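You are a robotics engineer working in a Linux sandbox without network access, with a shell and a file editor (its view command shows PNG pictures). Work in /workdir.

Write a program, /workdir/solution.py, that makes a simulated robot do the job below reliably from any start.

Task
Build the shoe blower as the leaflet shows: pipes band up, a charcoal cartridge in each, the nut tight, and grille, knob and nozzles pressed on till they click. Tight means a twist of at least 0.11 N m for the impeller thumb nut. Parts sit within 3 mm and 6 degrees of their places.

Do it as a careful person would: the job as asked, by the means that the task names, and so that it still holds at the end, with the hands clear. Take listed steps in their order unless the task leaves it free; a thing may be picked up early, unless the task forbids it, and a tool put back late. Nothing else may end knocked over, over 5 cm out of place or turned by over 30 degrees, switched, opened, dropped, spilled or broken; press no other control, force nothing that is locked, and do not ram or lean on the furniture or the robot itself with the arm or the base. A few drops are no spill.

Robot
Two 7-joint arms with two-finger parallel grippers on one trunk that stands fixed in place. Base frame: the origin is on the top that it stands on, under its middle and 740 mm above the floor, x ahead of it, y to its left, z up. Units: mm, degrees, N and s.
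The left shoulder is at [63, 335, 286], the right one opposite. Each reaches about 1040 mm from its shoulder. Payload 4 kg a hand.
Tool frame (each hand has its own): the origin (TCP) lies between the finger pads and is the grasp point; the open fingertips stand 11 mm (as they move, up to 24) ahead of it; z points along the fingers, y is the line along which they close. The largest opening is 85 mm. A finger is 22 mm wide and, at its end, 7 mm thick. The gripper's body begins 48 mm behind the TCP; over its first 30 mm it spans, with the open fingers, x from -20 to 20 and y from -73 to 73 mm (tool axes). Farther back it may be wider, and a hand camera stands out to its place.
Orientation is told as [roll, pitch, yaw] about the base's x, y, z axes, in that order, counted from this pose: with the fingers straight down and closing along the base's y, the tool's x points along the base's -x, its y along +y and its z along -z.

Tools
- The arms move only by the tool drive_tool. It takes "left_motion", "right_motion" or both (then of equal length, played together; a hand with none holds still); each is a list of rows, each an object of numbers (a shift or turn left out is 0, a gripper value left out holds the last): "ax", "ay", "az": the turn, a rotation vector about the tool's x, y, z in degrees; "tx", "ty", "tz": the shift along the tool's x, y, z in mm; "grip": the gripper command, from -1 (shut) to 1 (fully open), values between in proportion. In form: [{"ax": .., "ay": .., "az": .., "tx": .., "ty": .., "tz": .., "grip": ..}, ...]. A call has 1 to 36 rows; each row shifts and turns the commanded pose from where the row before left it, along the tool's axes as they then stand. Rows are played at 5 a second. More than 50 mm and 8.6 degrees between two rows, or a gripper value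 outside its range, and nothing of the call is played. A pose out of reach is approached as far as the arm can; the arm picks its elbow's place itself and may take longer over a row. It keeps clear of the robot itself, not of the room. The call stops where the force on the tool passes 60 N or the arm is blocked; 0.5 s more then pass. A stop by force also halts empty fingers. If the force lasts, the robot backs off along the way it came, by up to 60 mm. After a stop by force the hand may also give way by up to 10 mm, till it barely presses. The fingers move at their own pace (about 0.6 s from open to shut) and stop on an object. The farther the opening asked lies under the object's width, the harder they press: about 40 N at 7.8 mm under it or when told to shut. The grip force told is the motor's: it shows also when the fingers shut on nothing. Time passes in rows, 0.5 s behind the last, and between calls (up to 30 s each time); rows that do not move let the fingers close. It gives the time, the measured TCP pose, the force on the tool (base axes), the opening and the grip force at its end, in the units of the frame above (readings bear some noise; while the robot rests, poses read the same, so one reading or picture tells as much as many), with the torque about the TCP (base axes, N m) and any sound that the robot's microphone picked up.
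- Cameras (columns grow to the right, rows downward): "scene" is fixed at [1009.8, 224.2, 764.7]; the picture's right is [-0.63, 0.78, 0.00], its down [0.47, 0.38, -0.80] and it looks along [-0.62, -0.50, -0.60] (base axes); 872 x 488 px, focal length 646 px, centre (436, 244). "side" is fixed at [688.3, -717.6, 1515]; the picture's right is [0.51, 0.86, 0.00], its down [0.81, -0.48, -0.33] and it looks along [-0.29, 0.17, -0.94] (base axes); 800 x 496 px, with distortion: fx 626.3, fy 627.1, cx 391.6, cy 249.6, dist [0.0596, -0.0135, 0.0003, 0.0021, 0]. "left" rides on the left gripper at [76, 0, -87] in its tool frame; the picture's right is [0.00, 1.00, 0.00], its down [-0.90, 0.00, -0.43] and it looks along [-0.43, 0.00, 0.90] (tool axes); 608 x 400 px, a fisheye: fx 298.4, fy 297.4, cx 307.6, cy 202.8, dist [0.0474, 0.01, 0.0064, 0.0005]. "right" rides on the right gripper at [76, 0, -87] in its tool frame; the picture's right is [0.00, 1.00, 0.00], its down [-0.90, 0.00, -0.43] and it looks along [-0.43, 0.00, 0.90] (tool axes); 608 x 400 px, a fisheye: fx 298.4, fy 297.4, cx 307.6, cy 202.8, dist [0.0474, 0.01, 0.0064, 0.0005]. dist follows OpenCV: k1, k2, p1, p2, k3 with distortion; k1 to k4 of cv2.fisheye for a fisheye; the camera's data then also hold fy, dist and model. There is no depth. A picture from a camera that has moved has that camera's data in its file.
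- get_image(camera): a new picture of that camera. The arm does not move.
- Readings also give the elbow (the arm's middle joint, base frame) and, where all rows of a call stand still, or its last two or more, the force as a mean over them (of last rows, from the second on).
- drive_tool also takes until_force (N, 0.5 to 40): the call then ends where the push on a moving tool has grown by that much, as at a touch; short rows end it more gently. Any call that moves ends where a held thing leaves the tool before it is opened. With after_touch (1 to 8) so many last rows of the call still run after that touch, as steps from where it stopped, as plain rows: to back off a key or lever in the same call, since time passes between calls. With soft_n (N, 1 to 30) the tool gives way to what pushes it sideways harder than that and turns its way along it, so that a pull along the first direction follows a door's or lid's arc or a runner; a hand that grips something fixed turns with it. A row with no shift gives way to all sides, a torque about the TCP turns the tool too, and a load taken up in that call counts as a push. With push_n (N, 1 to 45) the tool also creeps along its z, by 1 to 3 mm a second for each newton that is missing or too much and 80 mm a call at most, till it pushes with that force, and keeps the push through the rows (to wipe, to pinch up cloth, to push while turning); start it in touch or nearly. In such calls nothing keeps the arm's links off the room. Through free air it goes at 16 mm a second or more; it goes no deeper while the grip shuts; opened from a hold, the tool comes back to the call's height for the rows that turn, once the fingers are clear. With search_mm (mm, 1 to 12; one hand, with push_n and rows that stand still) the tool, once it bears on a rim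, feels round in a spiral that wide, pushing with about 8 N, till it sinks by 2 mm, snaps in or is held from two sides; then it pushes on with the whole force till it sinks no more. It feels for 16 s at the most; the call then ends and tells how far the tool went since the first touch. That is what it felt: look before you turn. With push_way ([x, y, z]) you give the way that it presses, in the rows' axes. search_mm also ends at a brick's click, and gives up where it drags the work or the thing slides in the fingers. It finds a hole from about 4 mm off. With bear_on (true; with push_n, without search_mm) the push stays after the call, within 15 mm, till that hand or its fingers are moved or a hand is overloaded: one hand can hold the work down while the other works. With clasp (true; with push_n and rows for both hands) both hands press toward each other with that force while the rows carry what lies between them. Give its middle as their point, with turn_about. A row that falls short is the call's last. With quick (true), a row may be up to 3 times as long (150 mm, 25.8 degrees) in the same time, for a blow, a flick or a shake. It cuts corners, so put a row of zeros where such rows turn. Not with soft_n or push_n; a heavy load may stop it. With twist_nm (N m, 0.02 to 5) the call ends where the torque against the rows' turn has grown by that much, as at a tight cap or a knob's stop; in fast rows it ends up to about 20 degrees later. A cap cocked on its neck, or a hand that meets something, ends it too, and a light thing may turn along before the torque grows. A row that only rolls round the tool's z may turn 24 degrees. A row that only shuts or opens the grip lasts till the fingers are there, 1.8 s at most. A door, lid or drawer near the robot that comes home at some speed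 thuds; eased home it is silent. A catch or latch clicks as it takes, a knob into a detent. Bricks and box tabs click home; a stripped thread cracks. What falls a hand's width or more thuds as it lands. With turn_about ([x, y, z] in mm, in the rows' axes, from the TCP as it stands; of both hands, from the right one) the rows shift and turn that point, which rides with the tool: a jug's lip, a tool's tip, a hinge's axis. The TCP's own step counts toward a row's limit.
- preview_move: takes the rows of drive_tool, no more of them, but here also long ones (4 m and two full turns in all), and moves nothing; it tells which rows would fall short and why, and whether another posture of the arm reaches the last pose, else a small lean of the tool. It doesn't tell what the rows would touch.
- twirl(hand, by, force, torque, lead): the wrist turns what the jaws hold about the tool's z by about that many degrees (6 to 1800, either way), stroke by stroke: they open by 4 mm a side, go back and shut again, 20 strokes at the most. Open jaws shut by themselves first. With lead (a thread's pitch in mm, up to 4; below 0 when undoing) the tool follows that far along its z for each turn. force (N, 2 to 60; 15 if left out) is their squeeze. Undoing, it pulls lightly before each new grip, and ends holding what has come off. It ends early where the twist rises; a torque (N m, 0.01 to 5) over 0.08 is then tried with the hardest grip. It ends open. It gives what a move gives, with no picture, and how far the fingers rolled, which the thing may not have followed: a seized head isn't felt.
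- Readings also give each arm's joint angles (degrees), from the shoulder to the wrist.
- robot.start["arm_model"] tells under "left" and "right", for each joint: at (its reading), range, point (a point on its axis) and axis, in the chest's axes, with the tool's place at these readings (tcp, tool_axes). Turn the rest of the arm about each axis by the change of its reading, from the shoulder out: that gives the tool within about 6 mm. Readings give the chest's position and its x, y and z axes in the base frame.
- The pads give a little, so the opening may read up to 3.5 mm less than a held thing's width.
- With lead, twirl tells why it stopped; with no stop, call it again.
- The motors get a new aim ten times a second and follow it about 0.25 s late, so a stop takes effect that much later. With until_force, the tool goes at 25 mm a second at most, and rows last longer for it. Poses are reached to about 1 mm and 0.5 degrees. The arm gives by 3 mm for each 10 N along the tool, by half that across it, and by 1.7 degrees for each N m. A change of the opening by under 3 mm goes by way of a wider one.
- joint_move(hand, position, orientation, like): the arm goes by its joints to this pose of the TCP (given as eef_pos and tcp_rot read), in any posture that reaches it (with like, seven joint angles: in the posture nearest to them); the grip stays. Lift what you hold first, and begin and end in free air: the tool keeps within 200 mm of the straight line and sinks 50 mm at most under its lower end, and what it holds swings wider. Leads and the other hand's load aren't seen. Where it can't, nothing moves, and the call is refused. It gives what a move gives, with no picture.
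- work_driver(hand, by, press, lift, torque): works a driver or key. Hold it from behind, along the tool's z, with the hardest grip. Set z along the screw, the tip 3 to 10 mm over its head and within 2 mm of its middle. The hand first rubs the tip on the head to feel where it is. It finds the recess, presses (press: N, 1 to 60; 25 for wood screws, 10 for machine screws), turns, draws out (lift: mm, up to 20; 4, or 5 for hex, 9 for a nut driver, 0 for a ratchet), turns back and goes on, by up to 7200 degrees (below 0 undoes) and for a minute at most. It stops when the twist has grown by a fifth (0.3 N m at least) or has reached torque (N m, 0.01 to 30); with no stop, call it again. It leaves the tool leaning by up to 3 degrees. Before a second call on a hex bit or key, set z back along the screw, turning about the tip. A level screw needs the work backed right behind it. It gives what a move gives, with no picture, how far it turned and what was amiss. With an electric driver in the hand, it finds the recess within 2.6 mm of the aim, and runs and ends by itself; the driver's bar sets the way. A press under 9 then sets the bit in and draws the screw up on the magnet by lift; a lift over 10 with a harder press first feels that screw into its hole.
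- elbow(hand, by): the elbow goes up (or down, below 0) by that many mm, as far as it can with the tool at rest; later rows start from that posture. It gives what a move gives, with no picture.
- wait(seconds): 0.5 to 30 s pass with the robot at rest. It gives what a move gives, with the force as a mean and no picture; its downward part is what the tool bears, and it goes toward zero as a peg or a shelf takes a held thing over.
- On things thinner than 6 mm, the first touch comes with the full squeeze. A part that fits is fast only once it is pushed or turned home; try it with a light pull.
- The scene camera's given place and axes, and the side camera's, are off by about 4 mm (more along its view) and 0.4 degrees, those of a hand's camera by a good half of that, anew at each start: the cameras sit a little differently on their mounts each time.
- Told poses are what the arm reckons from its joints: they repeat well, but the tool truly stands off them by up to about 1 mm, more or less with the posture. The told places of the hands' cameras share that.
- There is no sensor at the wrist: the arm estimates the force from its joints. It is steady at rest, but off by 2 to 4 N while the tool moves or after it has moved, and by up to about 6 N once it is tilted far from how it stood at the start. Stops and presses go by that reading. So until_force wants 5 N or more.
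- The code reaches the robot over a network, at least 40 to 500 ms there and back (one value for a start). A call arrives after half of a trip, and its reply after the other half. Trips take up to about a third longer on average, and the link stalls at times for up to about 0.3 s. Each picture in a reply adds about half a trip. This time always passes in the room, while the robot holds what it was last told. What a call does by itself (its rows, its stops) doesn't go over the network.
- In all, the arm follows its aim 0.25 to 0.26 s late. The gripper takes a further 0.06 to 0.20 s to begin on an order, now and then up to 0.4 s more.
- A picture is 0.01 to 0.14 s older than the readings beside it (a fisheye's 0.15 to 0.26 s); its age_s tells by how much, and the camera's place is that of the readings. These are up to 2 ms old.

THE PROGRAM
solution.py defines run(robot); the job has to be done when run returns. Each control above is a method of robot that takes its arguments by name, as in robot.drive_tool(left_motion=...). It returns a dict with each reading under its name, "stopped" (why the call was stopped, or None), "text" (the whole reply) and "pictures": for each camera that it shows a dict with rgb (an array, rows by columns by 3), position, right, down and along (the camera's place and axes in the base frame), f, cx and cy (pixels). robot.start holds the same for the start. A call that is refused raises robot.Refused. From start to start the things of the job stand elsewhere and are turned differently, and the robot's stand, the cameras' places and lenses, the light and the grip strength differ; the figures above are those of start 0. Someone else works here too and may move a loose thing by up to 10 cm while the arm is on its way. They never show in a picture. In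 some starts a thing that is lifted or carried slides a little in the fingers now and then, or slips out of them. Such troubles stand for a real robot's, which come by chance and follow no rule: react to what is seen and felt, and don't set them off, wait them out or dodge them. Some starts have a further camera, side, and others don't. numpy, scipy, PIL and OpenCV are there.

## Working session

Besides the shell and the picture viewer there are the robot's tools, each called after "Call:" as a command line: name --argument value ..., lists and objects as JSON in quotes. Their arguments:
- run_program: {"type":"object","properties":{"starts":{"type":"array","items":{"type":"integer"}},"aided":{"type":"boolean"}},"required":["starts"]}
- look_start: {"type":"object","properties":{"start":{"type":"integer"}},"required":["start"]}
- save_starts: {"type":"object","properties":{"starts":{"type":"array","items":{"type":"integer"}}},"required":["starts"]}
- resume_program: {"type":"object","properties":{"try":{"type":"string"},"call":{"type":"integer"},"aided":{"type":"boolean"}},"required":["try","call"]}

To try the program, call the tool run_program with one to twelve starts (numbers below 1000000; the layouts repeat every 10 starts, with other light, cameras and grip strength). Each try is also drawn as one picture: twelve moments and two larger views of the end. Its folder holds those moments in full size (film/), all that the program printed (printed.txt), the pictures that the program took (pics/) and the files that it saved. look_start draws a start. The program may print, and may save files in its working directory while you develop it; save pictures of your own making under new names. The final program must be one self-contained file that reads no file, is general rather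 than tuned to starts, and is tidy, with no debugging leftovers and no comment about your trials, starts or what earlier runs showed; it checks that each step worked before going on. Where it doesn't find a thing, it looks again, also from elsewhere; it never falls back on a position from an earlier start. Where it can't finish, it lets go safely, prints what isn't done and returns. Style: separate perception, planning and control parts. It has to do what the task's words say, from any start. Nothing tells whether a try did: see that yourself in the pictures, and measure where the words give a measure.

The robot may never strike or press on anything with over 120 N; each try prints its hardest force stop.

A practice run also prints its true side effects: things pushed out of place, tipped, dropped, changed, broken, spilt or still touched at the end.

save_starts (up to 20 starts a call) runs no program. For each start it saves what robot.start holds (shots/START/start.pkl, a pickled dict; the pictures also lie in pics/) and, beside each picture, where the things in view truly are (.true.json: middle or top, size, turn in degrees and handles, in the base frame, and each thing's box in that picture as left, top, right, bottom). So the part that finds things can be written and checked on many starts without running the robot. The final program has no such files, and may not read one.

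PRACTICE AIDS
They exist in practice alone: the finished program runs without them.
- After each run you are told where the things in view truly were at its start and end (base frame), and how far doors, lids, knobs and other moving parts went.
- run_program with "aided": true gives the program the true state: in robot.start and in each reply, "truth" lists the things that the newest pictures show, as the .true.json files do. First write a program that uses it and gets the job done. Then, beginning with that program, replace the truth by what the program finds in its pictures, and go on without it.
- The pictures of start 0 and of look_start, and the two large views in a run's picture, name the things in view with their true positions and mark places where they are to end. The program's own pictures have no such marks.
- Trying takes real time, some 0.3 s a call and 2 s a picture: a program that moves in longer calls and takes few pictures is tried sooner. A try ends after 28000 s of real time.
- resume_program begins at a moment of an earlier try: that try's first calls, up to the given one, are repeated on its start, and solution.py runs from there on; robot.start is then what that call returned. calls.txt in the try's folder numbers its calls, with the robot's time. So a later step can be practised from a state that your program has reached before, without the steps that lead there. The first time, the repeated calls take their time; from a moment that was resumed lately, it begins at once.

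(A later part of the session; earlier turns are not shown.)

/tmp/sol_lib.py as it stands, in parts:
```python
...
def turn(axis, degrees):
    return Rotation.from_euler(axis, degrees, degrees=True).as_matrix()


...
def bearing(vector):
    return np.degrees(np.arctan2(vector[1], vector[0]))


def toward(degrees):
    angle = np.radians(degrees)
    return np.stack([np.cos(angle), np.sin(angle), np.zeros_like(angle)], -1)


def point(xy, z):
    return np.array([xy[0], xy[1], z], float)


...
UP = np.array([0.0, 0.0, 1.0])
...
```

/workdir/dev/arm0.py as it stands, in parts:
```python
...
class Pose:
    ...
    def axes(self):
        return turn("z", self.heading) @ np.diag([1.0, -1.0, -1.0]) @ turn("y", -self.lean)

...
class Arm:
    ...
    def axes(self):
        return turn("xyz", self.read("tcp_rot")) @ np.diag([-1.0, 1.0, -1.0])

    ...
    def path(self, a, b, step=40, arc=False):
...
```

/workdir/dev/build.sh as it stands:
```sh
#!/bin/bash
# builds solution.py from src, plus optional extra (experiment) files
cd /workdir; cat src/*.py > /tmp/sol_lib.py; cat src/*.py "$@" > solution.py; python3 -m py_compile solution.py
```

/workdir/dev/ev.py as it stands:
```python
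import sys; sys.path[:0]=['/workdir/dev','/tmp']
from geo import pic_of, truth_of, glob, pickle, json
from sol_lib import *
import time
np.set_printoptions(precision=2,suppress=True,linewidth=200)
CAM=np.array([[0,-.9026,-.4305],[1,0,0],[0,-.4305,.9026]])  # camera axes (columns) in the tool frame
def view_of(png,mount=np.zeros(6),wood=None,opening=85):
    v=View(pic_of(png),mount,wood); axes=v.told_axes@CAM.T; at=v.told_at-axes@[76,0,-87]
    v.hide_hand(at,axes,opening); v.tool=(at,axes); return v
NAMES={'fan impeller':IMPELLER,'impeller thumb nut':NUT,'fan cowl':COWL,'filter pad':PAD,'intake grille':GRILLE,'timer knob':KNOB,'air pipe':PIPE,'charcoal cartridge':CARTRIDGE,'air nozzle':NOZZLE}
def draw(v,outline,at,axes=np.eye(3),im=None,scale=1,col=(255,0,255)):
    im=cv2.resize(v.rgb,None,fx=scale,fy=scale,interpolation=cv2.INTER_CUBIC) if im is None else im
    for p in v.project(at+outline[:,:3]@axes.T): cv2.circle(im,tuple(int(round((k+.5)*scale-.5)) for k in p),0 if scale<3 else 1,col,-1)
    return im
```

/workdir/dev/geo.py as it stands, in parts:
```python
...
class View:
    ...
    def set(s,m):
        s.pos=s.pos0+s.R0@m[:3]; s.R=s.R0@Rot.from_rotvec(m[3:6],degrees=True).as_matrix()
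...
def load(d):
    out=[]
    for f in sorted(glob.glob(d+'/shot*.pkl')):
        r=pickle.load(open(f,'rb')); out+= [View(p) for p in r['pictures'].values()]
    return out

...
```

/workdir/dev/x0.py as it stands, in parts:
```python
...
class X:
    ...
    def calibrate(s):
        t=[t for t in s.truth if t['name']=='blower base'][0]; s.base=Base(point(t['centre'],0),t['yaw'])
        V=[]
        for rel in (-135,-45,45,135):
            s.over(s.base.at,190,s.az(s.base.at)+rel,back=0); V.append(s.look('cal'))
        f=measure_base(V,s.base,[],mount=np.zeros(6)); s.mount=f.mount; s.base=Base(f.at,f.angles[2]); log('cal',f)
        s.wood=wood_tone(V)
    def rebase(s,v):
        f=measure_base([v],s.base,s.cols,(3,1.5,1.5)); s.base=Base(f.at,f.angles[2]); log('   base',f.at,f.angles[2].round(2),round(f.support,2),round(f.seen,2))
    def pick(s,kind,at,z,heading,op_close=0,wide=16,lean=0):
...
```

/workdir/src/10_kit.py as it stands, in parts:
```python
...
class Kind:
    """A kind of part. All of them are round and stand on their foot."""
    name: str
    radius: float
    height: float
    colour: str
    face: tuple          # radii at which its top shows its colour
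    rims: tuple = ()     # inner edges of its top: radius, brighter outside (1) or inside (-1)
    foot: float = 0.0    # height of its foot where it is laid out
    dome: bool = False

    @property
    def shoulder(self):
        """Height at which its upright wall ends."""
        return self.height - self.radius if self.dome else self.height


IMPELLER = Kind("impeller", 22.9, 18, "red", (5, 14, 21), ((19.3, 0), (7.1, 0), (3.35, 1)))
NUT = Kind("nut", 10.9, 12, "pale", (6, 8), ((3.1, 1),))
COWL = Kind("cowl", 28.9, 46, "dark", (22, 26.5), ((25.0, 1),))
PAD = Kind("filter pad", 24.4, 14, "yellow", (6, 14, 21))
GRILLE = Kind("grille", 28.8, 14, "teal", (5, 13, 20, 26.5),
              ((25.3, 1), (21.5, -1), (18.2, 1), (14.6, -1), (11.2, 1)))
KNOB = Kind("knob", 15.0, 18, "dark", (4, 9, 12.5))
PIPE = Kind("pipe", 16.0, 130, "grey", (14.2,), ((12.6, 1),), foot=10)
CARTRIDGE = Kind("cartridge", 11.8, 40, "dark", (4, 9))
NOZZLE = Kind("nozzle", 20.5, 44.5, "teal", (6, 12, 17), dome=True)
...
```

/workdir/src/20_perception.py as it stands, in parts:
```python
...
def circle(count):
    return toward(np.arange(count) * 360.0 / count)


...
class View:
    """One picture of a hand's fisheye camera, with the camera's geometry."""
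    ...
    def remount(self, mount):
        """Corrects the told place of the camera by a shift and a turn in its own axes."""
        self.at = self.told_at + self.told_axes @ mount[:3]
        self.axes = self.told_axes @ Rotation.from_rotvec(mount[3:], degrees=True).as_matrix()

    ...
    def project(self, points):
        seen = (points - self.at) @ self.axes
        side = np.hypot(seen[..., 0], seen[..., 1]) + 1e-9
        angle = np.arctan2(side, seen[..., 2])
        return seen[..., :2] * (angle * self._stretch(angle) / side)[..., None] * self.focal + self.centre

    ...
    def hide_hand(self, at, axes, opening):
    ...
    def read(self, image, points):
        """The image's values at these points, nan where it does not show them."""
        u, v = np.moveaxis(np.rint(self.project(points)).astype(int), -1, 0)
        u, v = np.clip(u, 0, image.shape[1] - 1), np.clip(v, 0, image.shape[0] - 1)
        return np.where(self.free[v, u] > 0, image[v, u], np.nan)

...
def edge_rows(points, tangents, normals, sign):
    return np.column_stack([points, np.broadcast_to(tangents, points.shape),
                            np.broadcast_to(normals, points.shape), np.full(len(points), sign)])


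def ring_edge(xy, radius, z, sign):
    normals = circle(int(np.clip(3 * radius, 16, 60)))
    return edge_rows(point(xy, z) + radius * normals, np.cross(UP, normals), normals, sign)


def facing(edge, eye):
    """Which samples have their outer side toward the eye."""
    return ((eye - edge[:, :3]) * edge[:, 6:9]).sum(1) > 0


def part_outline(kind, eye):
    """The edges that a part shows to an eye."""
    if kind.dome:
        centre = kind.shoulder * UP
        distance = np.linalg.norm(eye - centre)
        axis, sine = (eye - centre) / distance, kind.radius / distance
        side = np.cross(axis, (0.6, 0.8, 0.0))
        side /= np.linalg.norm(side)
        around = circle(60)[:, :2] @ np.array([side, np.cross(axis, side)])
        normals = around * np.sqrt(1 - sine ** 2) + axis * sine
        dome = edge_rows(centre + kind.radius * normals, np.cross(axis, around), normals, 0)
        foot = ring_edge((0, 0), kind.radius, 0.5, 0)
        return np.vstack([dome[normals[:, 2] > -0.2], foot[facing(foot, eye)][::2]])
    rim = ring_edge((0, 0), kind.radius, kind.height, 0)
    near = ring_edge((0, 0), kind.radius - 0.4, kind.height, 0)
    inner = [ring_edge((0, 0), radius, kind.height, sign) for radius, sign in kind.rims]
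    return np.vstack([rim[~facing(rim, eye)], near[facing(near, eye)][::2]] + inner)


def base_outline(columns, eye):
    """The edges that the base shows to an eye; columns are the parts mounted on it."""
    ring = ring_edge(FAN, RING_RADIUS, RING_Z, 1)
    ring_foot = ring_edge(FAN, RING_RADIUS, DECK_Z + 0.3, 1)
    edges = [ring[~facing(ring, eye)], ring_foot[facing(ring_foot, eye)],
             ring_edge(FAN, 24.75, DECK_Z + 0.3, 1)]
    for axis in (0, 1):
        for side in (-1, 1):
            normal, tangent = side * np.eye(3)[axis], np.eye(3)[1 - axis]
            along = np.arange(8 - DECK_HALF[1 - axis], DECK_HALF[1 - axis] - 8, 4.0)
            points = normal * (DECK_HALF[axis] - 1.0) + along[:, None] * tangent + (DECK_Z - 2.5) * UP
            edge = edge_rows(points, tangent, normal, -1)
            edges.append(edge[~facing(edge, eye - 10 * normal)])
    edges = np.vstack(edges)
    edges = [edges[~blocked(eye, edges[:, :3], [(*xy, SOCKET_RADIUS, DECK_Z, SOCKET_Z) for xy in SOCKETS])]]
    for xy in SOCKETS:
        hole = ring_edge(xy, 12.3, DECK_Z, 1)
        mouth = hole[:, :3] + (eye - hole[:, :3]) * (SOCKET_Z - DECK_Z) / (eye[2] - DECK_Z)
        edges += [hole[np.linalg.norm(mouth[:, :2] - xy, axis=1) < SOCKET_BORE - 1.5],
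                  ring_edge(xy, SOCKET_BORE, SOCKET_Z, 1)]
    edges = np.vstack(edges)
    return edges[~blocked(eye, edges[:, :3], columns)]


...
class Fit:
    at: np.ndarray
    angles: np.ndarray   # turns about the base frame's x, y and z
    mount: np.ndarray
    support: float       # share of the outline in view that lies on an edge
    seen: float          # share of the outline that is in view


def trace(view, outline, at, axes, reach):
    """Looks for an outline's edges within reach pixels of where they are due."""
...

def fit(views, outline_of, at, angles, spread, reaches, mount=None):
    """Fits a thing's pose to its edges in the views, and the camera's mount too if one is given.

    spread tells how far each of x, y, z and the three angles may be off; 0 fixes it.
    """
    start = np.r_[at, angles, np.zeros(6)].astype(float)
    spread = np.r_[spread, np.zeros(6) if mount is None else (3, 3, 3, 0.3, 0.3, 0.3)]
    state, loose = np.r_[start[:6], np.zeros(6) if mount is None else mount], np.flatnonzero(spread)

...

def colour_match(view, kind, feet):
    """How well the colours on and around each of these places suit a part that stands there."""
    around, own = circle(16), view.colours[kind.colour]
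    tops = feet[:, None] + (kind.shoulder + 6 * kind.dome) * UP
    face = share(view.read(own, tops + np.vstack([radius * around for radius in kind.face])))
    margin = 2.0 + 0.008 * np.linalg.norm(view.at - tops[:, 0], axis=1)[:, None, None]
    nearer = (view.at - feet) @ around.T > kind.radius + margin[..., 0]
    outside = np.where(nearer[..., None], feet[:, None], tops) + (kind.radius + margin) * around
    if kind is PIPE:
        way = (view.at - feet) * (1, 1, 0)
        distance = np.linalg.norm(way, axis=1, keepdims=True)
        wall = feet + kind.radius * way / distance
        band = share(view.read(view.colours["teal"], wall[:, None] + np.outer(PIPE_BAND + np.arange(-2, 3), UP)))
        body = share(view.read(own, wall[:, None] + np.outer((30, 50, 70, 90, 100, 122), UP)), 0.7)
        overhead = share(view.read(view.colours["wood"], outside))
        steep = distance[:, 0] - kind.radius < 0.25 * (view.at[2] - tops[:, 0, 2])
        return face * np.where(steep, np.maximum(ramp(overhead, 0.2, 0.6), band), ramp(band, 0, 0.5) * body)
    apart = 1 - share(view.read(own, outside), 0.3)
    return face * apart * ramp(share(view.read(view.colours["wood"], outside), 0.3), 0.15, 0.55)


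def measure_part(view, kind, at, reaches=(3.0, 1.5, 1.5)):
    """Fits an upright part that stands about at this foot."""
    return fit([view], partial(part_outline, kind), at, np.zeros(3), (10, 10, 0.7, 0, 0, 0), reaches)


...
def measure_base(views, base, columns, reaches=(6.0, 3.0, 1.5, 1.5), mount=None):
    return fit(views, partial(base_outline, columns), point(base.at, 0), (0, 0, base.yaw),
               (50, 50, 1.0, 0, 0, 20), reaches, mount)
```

View /tmp/m.png

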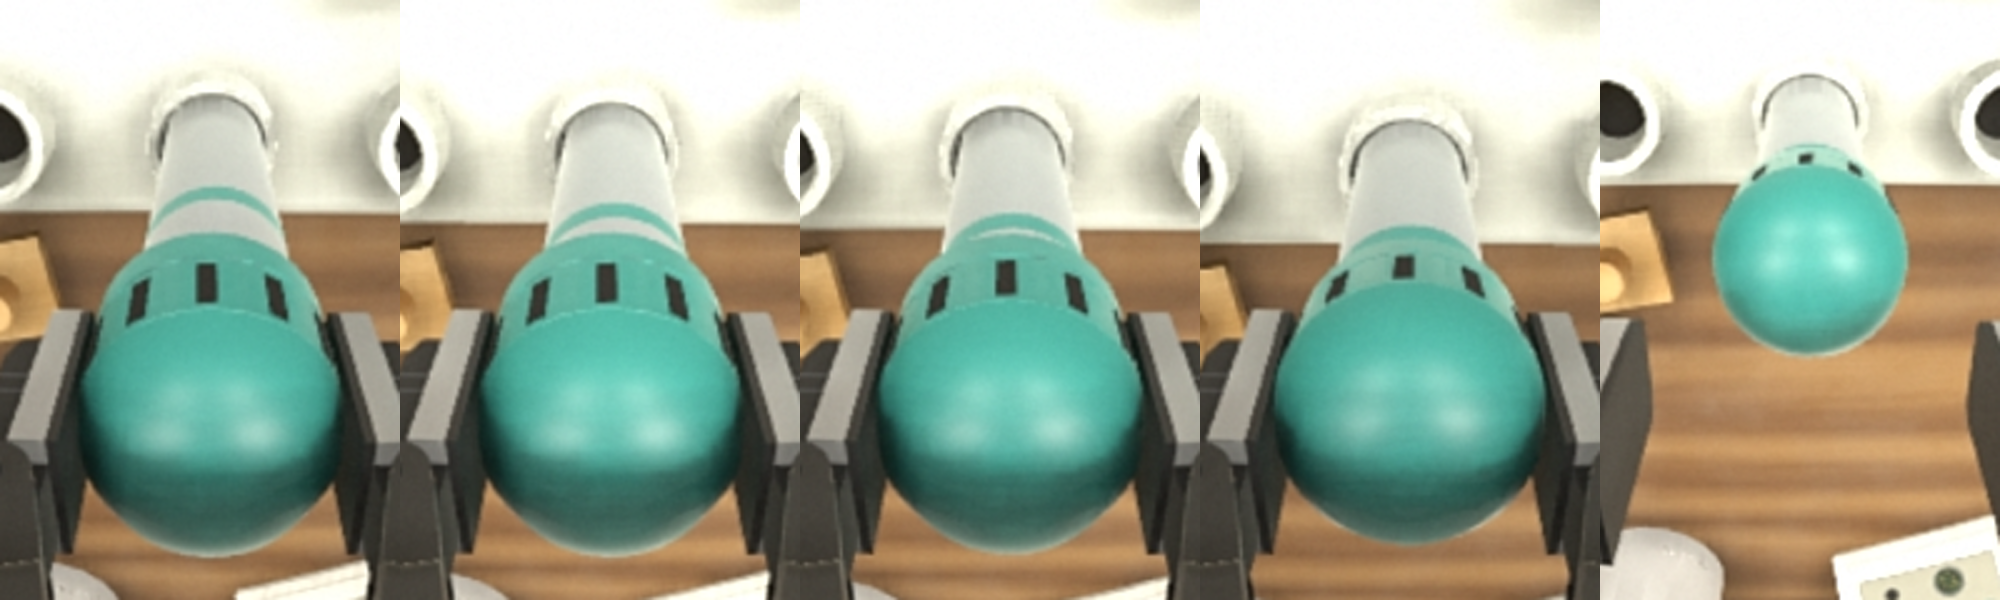

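View /workdir/runs/010_start7/film.png

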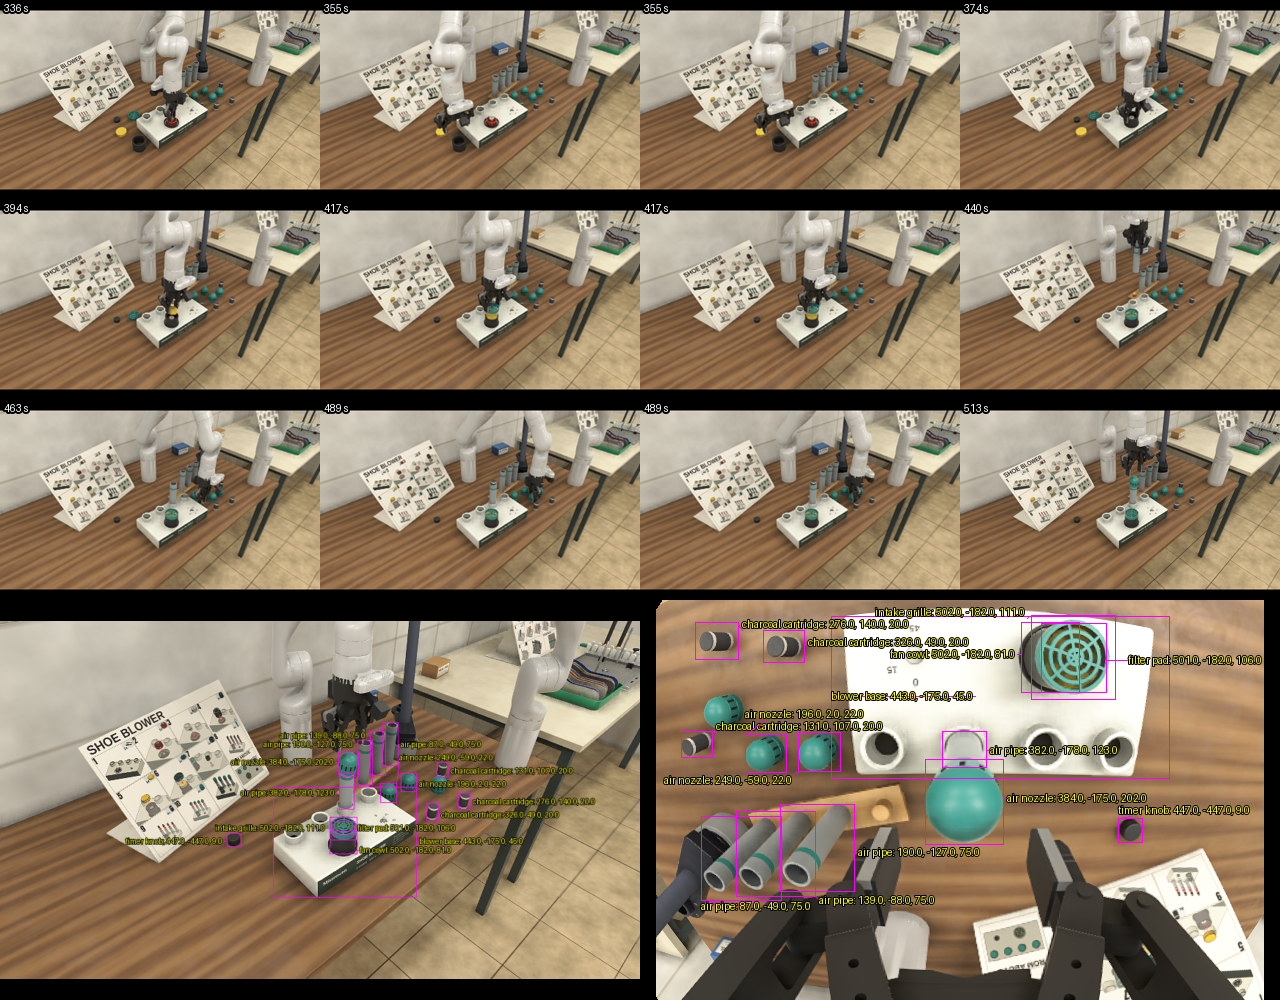

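```bash
cd /workdir
python3 - <<'EOF'
s=open('/workdir/src/20_perception.py').read()
a=s.index('def part_outline'); b=s.index('def base_outline')
s=s[:a]+'''def part_outline(kind, eye, sunk=0.0):
    """The edges that a part shows to an eye, where its wall is hidden up to the height sunk."""
    walls = [ring_edge((0, 0), kind.radius, z, 0) for z in (0.3, *kind.bands) if z >= sunk]
    edges = [ring[facing(ring, eye - 8 * ring[:, 6:9])] for ring in walls]
    distance = np.hypot(*eye[:2])
    if distance > 1.5 * kind.radius:
        heights = np.linspace(sunk + 2, kind.shoulder - 2, int(np.clip((kind.shoulder - sunk) / 3, 2, 14)))
        for side in (-1, 1):
            normal = toward(bearing(eye) + side * np.degrees(np.arccos(kind.radius / distance)))
            edges.append(edge_rows(kind.radius * normal + np.outer(heights, UP), UP, normal, 0))
    if kind.dome:
        return np.vstack([dome_edge(kind.shoulder * UP, kind.radius, eye), *edges])
    rim = ring_edge((0, 0), kind.radius - 0.1, kind.height - 0.2, 0)
    near = ring_edge((0, 0), kind.radius - 0.4, kind.height, 0)
    inner = [ring_edge((0, 0), radius, kind.height, sign) for radius, sign in kind.rims]
    return np.vstack([rim[~facing(rim, eye)], near[facing(near, eye)][::2], *inner, *edges])


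'''+s[b:]
s=s.replace('''def facing(edge, eye):''','''def dome_edge(centre, radius, eye):
    distance = np.linalg.norm(eye - centre)
    axis, sine = (eye - centre) / distance, radius / distance
    side = np.cross(axis, (0.6, 0.8, 0.0))
    side /= np.linalg.norm(side)
    around = circle(60)[:, :2] @ np.array([side, np.cross(axis, side)])
    normals = around * np.sqrt(1 - sine ** 2) + axis * sine
    return edge_rows(centre + radius * normals, np.cross(axis, around), normals, 0)[normals[:, 2] > 0]


def facing(edge, eye):''')
s=s.replace('''    angles: np.ndarray   # turns about the base frame's x, y and z
''','''    axes: np.ndarray
''')
a=s.index('def fit(views'); b=s.index('def colour_match')
s=s[:a]+'''def fit(views, outline_of, at, axes, spread, reaches, mount=None):
    """Fits a thing's pose to its edges in the views, and the camera's mount too if one is given.

    spread tells how far it may be shifted along each of its axes and turned about each; 0 fixes that.
    """
    spread = np.r_[spread, np.zeros(6) if mount is None else (3, 3, 3, 0.3, 0.3, 0.3)]
    state, loose = np.r_[np.zeros(6), np.zeros(6) if mount is None else mount], np.flatnonzero(spread)

    def posed(values):
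        return at + axes @ values[:3], axes @ turn("xyz", values[3:6])

    def misfit(values):
        (origin, frame), errors = posed(values), []
        for view, (points, pixels, across, _) in zip(views, traces):
            if mount is not None:
                view.remount(values[6:])
            errors.append(((view.project(origin + points @ frame.T) - pixels) * across).sum(1))
        return np.concatenate(errors)

    for reach in reaches:
        origin, frame = posed(state)
        outlines = [outline_of((view.at - origin) @ frame) for view in views]
        traces = [trace(view, outline, origin, frame, reach) for view, outline in zip(views, outlines)]
        for _ in range(3):
            errors = misfit(state)
            slopes = np.column_stack([(misfit(state + 1e-3 * np.eye(12)[k]) - errors) / 1e-3 for k in loose])
            weights = 1 / (1 + (errors / (0.25 * reach)) ** 2) ** 2
            prior = 1 / spread[loose] ** 2
            state[loose] -= np.linalg.solve(slopes.T @ (slopes * weights[:, None]) + np.diag(prior),
                                            slopes.T @ (weights * errors) + prior * state[loose])
        errors = misfit(state)
    shown = sum(count for *_, count in traces)
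    return Fit(*posed(state), state[6:], (np.abs(errors) < 0.7).sum() / max(shown, 1),
               shown / max(sum(map(len, outlines)), 1))


'''+s[b:]
s=s.replace("at, np.zeros(3), (10, 10, 0.7, 0, 0, 0), reaches)","at, np.eye(3), (10, 10, 0.7, 0, 0, 0), reaches)")
s=s.replace('point(base.at, 0), (0, 0, base.yaw),','point(base.at, 0), turn("z", base.yaw),')
open('/workdir/src/20_perception.py','w').write(s)
s=open('/workdir/src/10_kit.py').read()
s=s.replace("    foot: float = 0.0 ","    bands: tuple = ()    # heights of the lines round its wall\n    foot: float = 0.0 ")
s=s.replace("((12.6, 1),), foot=10)","((12.6, 1),), (107, 115), foot=10)").replace('40, "dark", (4, 9))','40, "dark", (4, 9), bands=(26, 32))')
open('/workdir/src/10_kit.py','w').write(s)
s=open('/workdir/dev/x0.py').read()
s=s.replace("f.angles[2].round(2)","round(bearing(f.axes[:,0]),2)").replace("f.angles[2]","bearing(f.axes[:,0])")
open('/workdir/dev/x0.py','w').write(s)
EOF
dev/build.sh; cat > /tmp/t1.py <<'EOF'
import sys; sys.path.insert(0,'/workdir/dev')
from ev import *
mount=np.array([0.21,3.65,-0.02,-0.37,-0.01,-0.05])
K={'impe':IMPELLER,'nut':NUT,'cowl':COWL,'filt':PAD,'gril':GRILLE,'knob':KNOB,'pipe':PIPE,'cart':CARTRIDGE,'nozz':NOZZLE}
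ims=[]; done=set()
for run in ('006','007','010','009'):
    kind=None
    for f in sorted(glob.glob(f'/workdir/runs/{run}_start7/v*.pkl')):
        d=pickle.load(open(f,'rb')); tag=d['tag']
        if tag.startswith('shut'):
            kind=K[tag[5:]]; z0=d['at'][2]-kind.foot
            if kind in done: kind=None
            else: done.add(kind)
        if kind is None or not tag.startswith(('shut','up_','hover','above')): continue
        v=View(d['pic'],mount,None); v.hide_hand(d['at'],d['axes'],d['op'])
        fr=d['axes']@np.diag([1,-1,-1.]); at=d['at']+d['axes']@[0,0,z0]; s=f'{kind.name[:6]:6s} {tag[:5]:5s}'
        for sp in ((5,1,.5,0,.5,0),(5,1,10,0,10,0)):
            r=fit([v],partial(part_outline,kind),at,fr,sp,(4,2,1.5,1.5))
            s+=f'  {(r.at-at)@fr} tilt {np.degrees((fr.T@r.axes)[0,2]):5.1f} sup {r.support:.2f} seen {r.seen:.2f}'
        print(s)
        if tag=='hover':
            im=draw(v,part_outline(kind,(v.at-r.at)@r.axes),r.at,r.axes,scale=3); m=cv2.resize(v.free,None,fx=3,fy=3); im[m==0]//=2
            c=(v.project(r.at+kind.height*.6*UP)*3).astype(int); y0=min(c[1]-260,1200-540); ims.append(im[y0:y0+540,c[0]-200:c[0]+200])
ims.append(ims[0]*0)
cv2.imwrite('/tmp/m.png',np.vstack([np.hstack(ims[:5]),np.hstack(ims[5:10])])[...,::-1])
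EOF
python3 /tmp/t1.py
```

```text
impell shut_  [-0.41 -0.16 -0.23] tilt  -0.1 sup 0.79 seen 0.76  [-0.51 -0.16 -0.37] tilt  -0.1 sup 0.80 seen 0.77
impell up_im  [-0.19  0.23 -0.22] tilt  -0.1 sup 0.78 seen 0.77  [-0.27  0.23 -0.33] tilt  -0.2 sup 0.80 seen 0.77
impell hover  [ 0.18  0.45 -0.02] tilt  -0.1 sup 0.76 seen 0.78  [ 0.24  0.46 -0.15] tilt  -0.5 sup 0.83 seen 0.79
impell above  [-0.27 -0.02 -0.02] tilt  -0.2 sup 0.83 seen 0.76  [-0.16 -0.   -0.07] tilt  -0.6 sup 0.84 seen 0.77
nut    shut_  [ 0.49  0.23 -0.02] tilt  -0.0 sup 0.71 seen 0.66  [ 0.24  0.23 -0.39] tilt  -0.1 sup 0.73 seen 0.66
nut    up_nu  [ 0.5   0.37 -0.05] tilt  -0.0 sup 0.80 seen 0.66  [ 0.38  0.42 -0.4 ] tilt  -1.5 sup 0.85 seen 0.66
nut    hover  [ 0.82  0.4  -0.02] tilt  -0.0 sup 0.83 seen 0.66  [1.04 0.44 0.1 ] tilt  -1.9 sup 0.93 seen 0.66
nut    above  [0.8  0.03 0.03] tilt  -0.0 sup 0.78 seen 0.66  [1.41 0.09 0.59] tilt  -2.4 sup 0.88 seen 0.66
filter shut_  [-0.47 -0.17  0.  ] tilt   0.0 sup 0.26 seen 0.59  [-0.6  -0.16 -0.27] tilt   0.1 sup 0.26 seen 0.59
filter up_fi  [ 0.42 -0.02 -0.01] tilt  -0.0 sup 0.20 seen 0.59  [-3.18  0.11 -4.28] tilt   3.4 sup 0.33 seen 0.59
filter hover  [ 0.5  -0.22  0.02] tilt  -0.0 sup 0.26 seen 0.59  [-0.35 -0.05 -1.  ] tilt   0.7 sup 0.24 seen 0.59
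filter above  [-0.48  0.28  0.02] tilt   0.0 sup 0.30 seen 0.59  [-0.69  0.28 -0.25] tilt   0.8 sup 0.28 seen 0.59
grille shut_  [-0.57  0.28 -0.08] tilt   0.1 sup 0.79 seen 0.90  [-0.66  0.27 -0.19] tilt   0.2 sup 0.81 seen 0.90
grille up_gr  [-0.12  0.68 -0.11] tilt  -0.0 sup 0.74 seen 0.90  [-0.16  0.68 -0.17] tilt  -0.0 sup 0.76 seen 0.90
grille hover  [-0.72 -0.02  0.07] tilt   0.1 sup 0.63 seen 0.90  [-0.75 -0.02  0.06] tilt   0.2 sup 0.61 seen 0.90
grille above  [-0.21  0.21 -0.04] tilt   0.0 sup 0.67 seen 0.90  [-0.36  0.21 -0.19] tilt   0.2 sup 0.67 seen 0.90
pipe   shut_  [-1.06 -0.29  0.06] tilt   0.4 sup 0.47 seen 0.75  [-0.93 -0.21  0.69] tilt   0.6 sup 0.50 seen 0.75
pipe   up_pi  [-0.94 -0.29  0.11] tilt   0.3 sup 0.51 seen 0.75  [-0.87 -0.29  0.57] tilt   0.5 sup 0.54 seen 0.76
pipe   hover  [-0.51  0.2   0.  ] tilt   0.2 sup 0.51 seen 0.75  [-0.52  0.18  0.13] tilt   0.3 sup 0.53 seen 0.75
pipe   above  [-0.55  0.09  0.09] tilt   0.2 sup 0.50 seen 0.76  [-0.49  0.12  0.42] tilt   0.3 sup 0.51 seen 0.75
cartri shut_  [-0.59  0.25  0.01] tilt   0.0 sup 0.27 seen 0.61  [-2.49  0.44 -0.97] tilt   2.0 sup 0.48 seen 0.63
cartri up_ca  [-0.34  0.44  0.02] tilt   0.0 sup 0.35 seen 0.64  [-2.01  0.54 -0.52] tilt   2.1 sup 0.61 seen 0.65
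cartri hover  [-0.43  0.24  0.07] tilt   0.0 sup 0.33 seen 0.61  [-2.2   0.42 -0.74] tilt   1.9 sup 0.50 seen 0.63
cartri above  [-0.49  0.27  0.01] tilt   0.1 sup 0.32 seen 0.61  [-2.15  0.44 -0.72] tilt   1.8 sup 0.56 seen 0.63
nozzle shut_  [-0.67  0.02  0.01] tilt  -0.0 sup 0.37 seen 0.58  [ 2.64 -0.01  2.69] tilt  -0.5 sup 0.79 seen 0.58
nozzle up_no  [ 0.2  -0.37  0.02] tilt  -0.0 sup 0.39 seen 0.60  [ 2.64 -0.02  2.09] tilt   1.0 sup 0.70 seen 0.56
nozzle hover  [1.11 0.04 0.2 ] tilt  -0.1 sup 0.70 seen 0.58  [1.55 0.05 2.13] tilt   3.0 sup 0.88 seen 0.57
nozzle above  [0.93 0.26 0.24] tilt  -0.1 sup 0.65 seen 0.58  [1.29 0.26 1.62] tilt   1.6 sup 0.93 seen 0.57
cowl   shut_  [-0.05  0.4  -0.28] tilt   0.4 sup 0.55 seen 0.75  [-0.58  0.36 -0.52] tilt   1.4 sup 0.72 seen 0.75
cowl   up_co  [ 0.07  0.42 -0.47] tilt   0.1 sup 0.54 seen 0.75  [-0.25  0.28 -1.19] tilt  -0.1 sup 0.72 seen 0.75
cowl   hover  [-0.07  0.26 -0.39] tilt   0.0 sup 0.60 seen 0.75  [-0.17  0.26 -0.64] tilt  -0.0 sup 0.67 seen 0.75
cowl   above  [ 0.14  0.59 -0.72] tilt   0.0 sup 0.56 seen 0.75  [-0.01  0.61 -1.1 ] tilt  -0.4 sup 0.69 seen 0.75
knob   shut_  [-0.22 -0.28 -0.04] tilt  -0.0 sup 0.35 seen 0.57  [-3.03  0.39 -3.72] tilt   0.7 sup 0.95 seen 0.60
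knob   up_kn  [-0.16 -0.31 -0.06] tilt  -0.1 sup 0.38 seen 0.57  [-2.95  0.26 -3.3 ] tilt   0.7 sup 1.00 seen 0.60
knob   hover  [ 0.11 -0.1  -0.05] tilt   0.0 sup 0.41 seen 0.58  [-3.24 -0.03 -3.55] tilt   0.8 sup 1.00 seen 0.62
knob   above  [-0.11  0.16 -0.  ] tilt   0.0 sup 0.41 seen 0.61  [-2.93  0.18 -2.92] tilt   0.7 sup 1.00 seen 0.61
```

View /tmp/m.png

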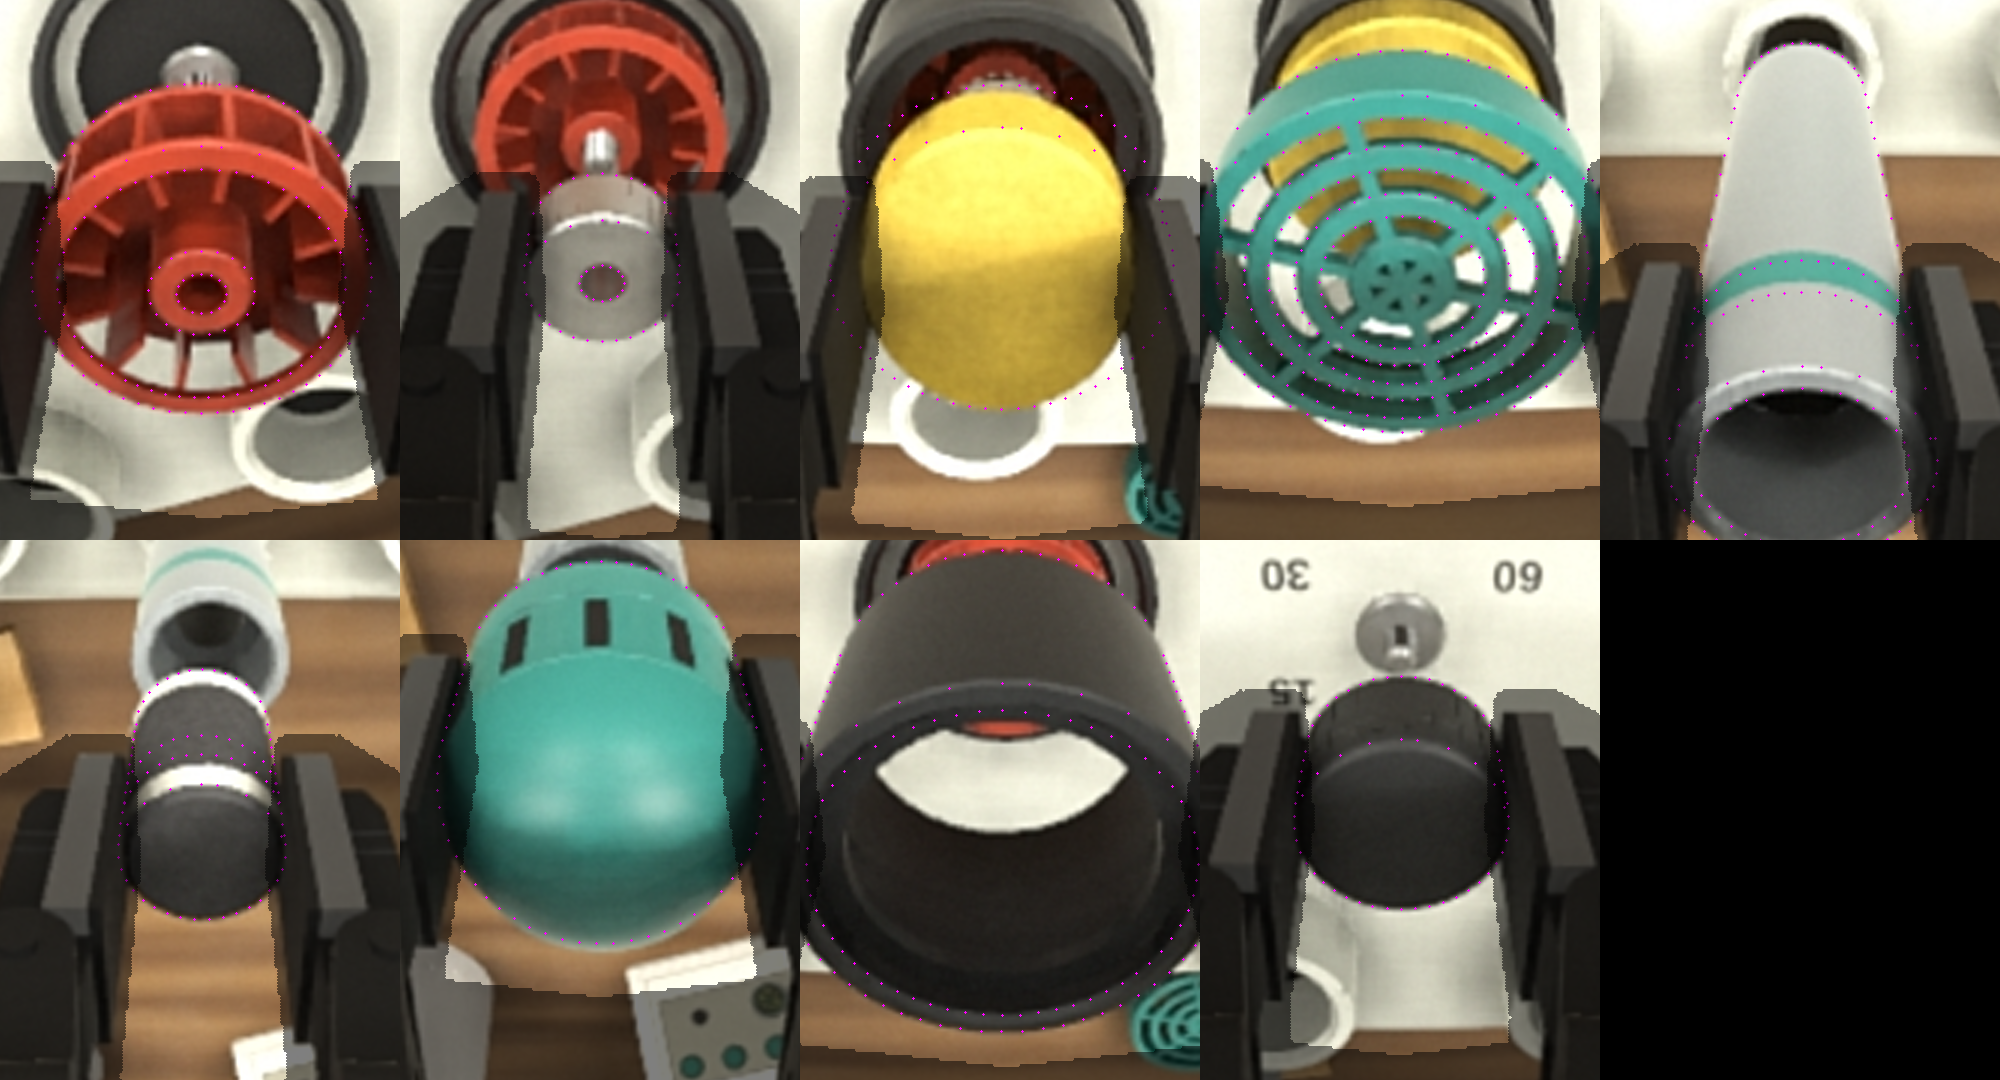

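```bash
cd /workdir && cat > /tmp/t2.py <<'EOF'
import sys; sys.path.insert(0,'/workdir/dev')
from ev import *
np.set_printoptions(precision=4)
for f in sorted(glob.glob(f'/workdir/runs/010_start7/v*.pkl'))[:16]:
    d=pickle.load(open(f,'rb')); p=d['pic']; v=View(p,np.zeros(6),None)
    print(d['tag'][:5],p['position'],((v.told_at-d['at'])@d['axes']).round(2), Rotation.from_matrix((d['axes']@CAM).T@v.told_axes).as_rotvec(degrees=True).round(2), p['age_s'])
print({k:x for k,x in p.items() if k!='rgb'})
EOF
python3 /tmp/t2.py
```

```text
see_f [ 588.7 -420.3  169.6] [ 75.93  -0.37 -86.87] [ 0.09 -0.02  0.02] 0.167
down_ [ 598.9 -421.2  113.6] [ 75.85  -0.25 -86.66] [ 0.06 -0.03  0.  ] 0.171
shut_ [ 599.3 -421.2  114.7] [ 75.6   -0.19 -86.73] [ 0.02 -0.01  0.02] 0.166
up_fi [ 599.2 -421.8  157.9] [ 76.31  -0.2  -86.43] [ 0.02 -0.01  0.01] 0.174
hover [ 557.9 -129.3  241. ] [ 76.21  -0.68 -86.43] [0.02 0.02 0.07] 0.161
above [ 558.1 -129.8  225.6] [ 76.41  -0.76 -86.67] [ 0.1   0.03 -0.04] 0.166
in [ 558.7 -129.7  213.7] [ 76.21  -0.82 -86.93] [ 0.05  0.07 -0.02] 0.169
done [ 558.2 -129.9  272.8] [ 76.71  -0.77 -86.53] [ 0.05  0.07 -0.02] 0.182
see_g [ 460.4 -322.3  170. ] [ 76.31  -0.53 -86.77] [0.04 0.04 0.  ] 0.174
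down_ [ 467.4 -314.6  109.6] [ 76.1   -0.59 -86.67] [ 0.03  0.04 -0.01] 0.178
shut_ [ 467.5 -314.6  109.8] [ 76.03  -0.66 -86.57] [0.05 0.07 0.  ] 0.161
up_gr [ 467.2 -314.5  153.8] [ 76.37  -1.02 -86.47] [0.06 0.06 0.  ] 0.185
hover [ 557.2 -129.3  246.3] [ 75.92  -0.28 -86.93] [ 0.09  0.02 -0.03] 0.171
above [ 558.  -130.7  230.9] [ 76.36  -0.54 -86.63] [ 0.06  0.03 -0.03] 0.166
in [ 558.4 -130.2  213.6] [ 76.07  -0.67 -86.53] [ 0.07  0.04 -0.02] 0.168
done [ 557.6 -130.3  273.4] [ 76.22  -0.67 -86.2 ] [-0.01  0.04 -0.01] 0.165
{'position': array([ 557.6, -130.3,  273.4]), 'right': array([ 0.6694, -0.7429,  0.0006]), 'down': array([-0.6705, -0.6041,  0.4307]), 'along': array([-0.3196, -0.2887, -0.9025]), 'f': 298.4, 'cx': 307.6, 'cy': 202.8, 'fy': 297.4, 'dist': array([0.0474, 0.01  , 0.0064, 0.0005]), 'model': 'fisheye', 'age_s': 0.165}
```

```bash
cd /workdir && cat > /tmp/t3.py <<'EOF'
import sys; sys.path.insert(0,'/workdir/dev')
from ev import *
mount=np.array([0.21,3.65,-0.02,-0.37,-0.01,-0.05])
K={'impe':IMPELLER,'nut':NUT,'cowl':COWL,'filt':PAD,'gril':GRILLE,'knob':KNOB,'pipe':PIPE,'cart':CARTRIDGE,'nozz':NOZZLE}
ims=[]; done=set()
for run in ('006','007','010','009'):
    for f in sorted(glob.glob(f'/workdir/runs/{run}_start7/v*down*.pkl')):
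        d=pickle.load(open(f,'rb')); kind=K[d['tag'][5:]]
        if kind in done or kind not in (NUT,KNOB,PIPE,CARTRIDGE,NOZZLE,COWL): continue
        done.add(kind)
        v=View(d['pic'],mount,None); v.hide_hand(d['at'],d['axes'],d['op'])
        r=fit([v],partial(part_outline,kind),point(d['at'],kind.foot),np.eye(3),(5,5,.1,0,0,0),(6,4,3))
        print(kind.name,r.at,r.support)
        S=5; im=draw(v,part_outline(kind,v.at-r.at),r.at,scale=S)
        P=v.project(r.at+part_outline(kind,v.at-r.at)[:,:3])*S; c=(P.min(0)+P.max(0))/2; c=c.astype(int)
        y0=min(c[1]-450,2000-900) if kind in (PIPE,COWL,NOZZLE) else c[1]-250
        im=(255*(im/255.)**0.7).astype(np.uint8)
        ims.append((kind,im[y0:y0+(900 if kind in (PIPE,COWL,NOZZLE) else 500),c[0]-310:c[0]+310]))
A=[i for k,i in ims if k in (PIPE,COWL,NOZZLE)]; B=[i for k,i in ims if k not in (PIPE,COWL,NOZZLE)]
cv2.imwrite('/tmp/m.png',np.vstack([np.hstack(A),np.hstack(B)])[...,::-1])
EOF
python3 /tmp/t3.py
```

```text
nut [ 696.91 -313.87   -0.  ] 0.639344262295082
pipe [ 242.35 -166.58    9.98] 0.4716981132075472
cartridge [318.94 -27.52  -0.  ] 0.32323232323232326
nozzle [255.23  38.21  -0.  ] 0.4383561643835616
cowl [ 598.63 -314.51   -0.05] 0.5477707006369427
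knob [ 447.18 -446.77   -0.01] 0.35384615384615387
```

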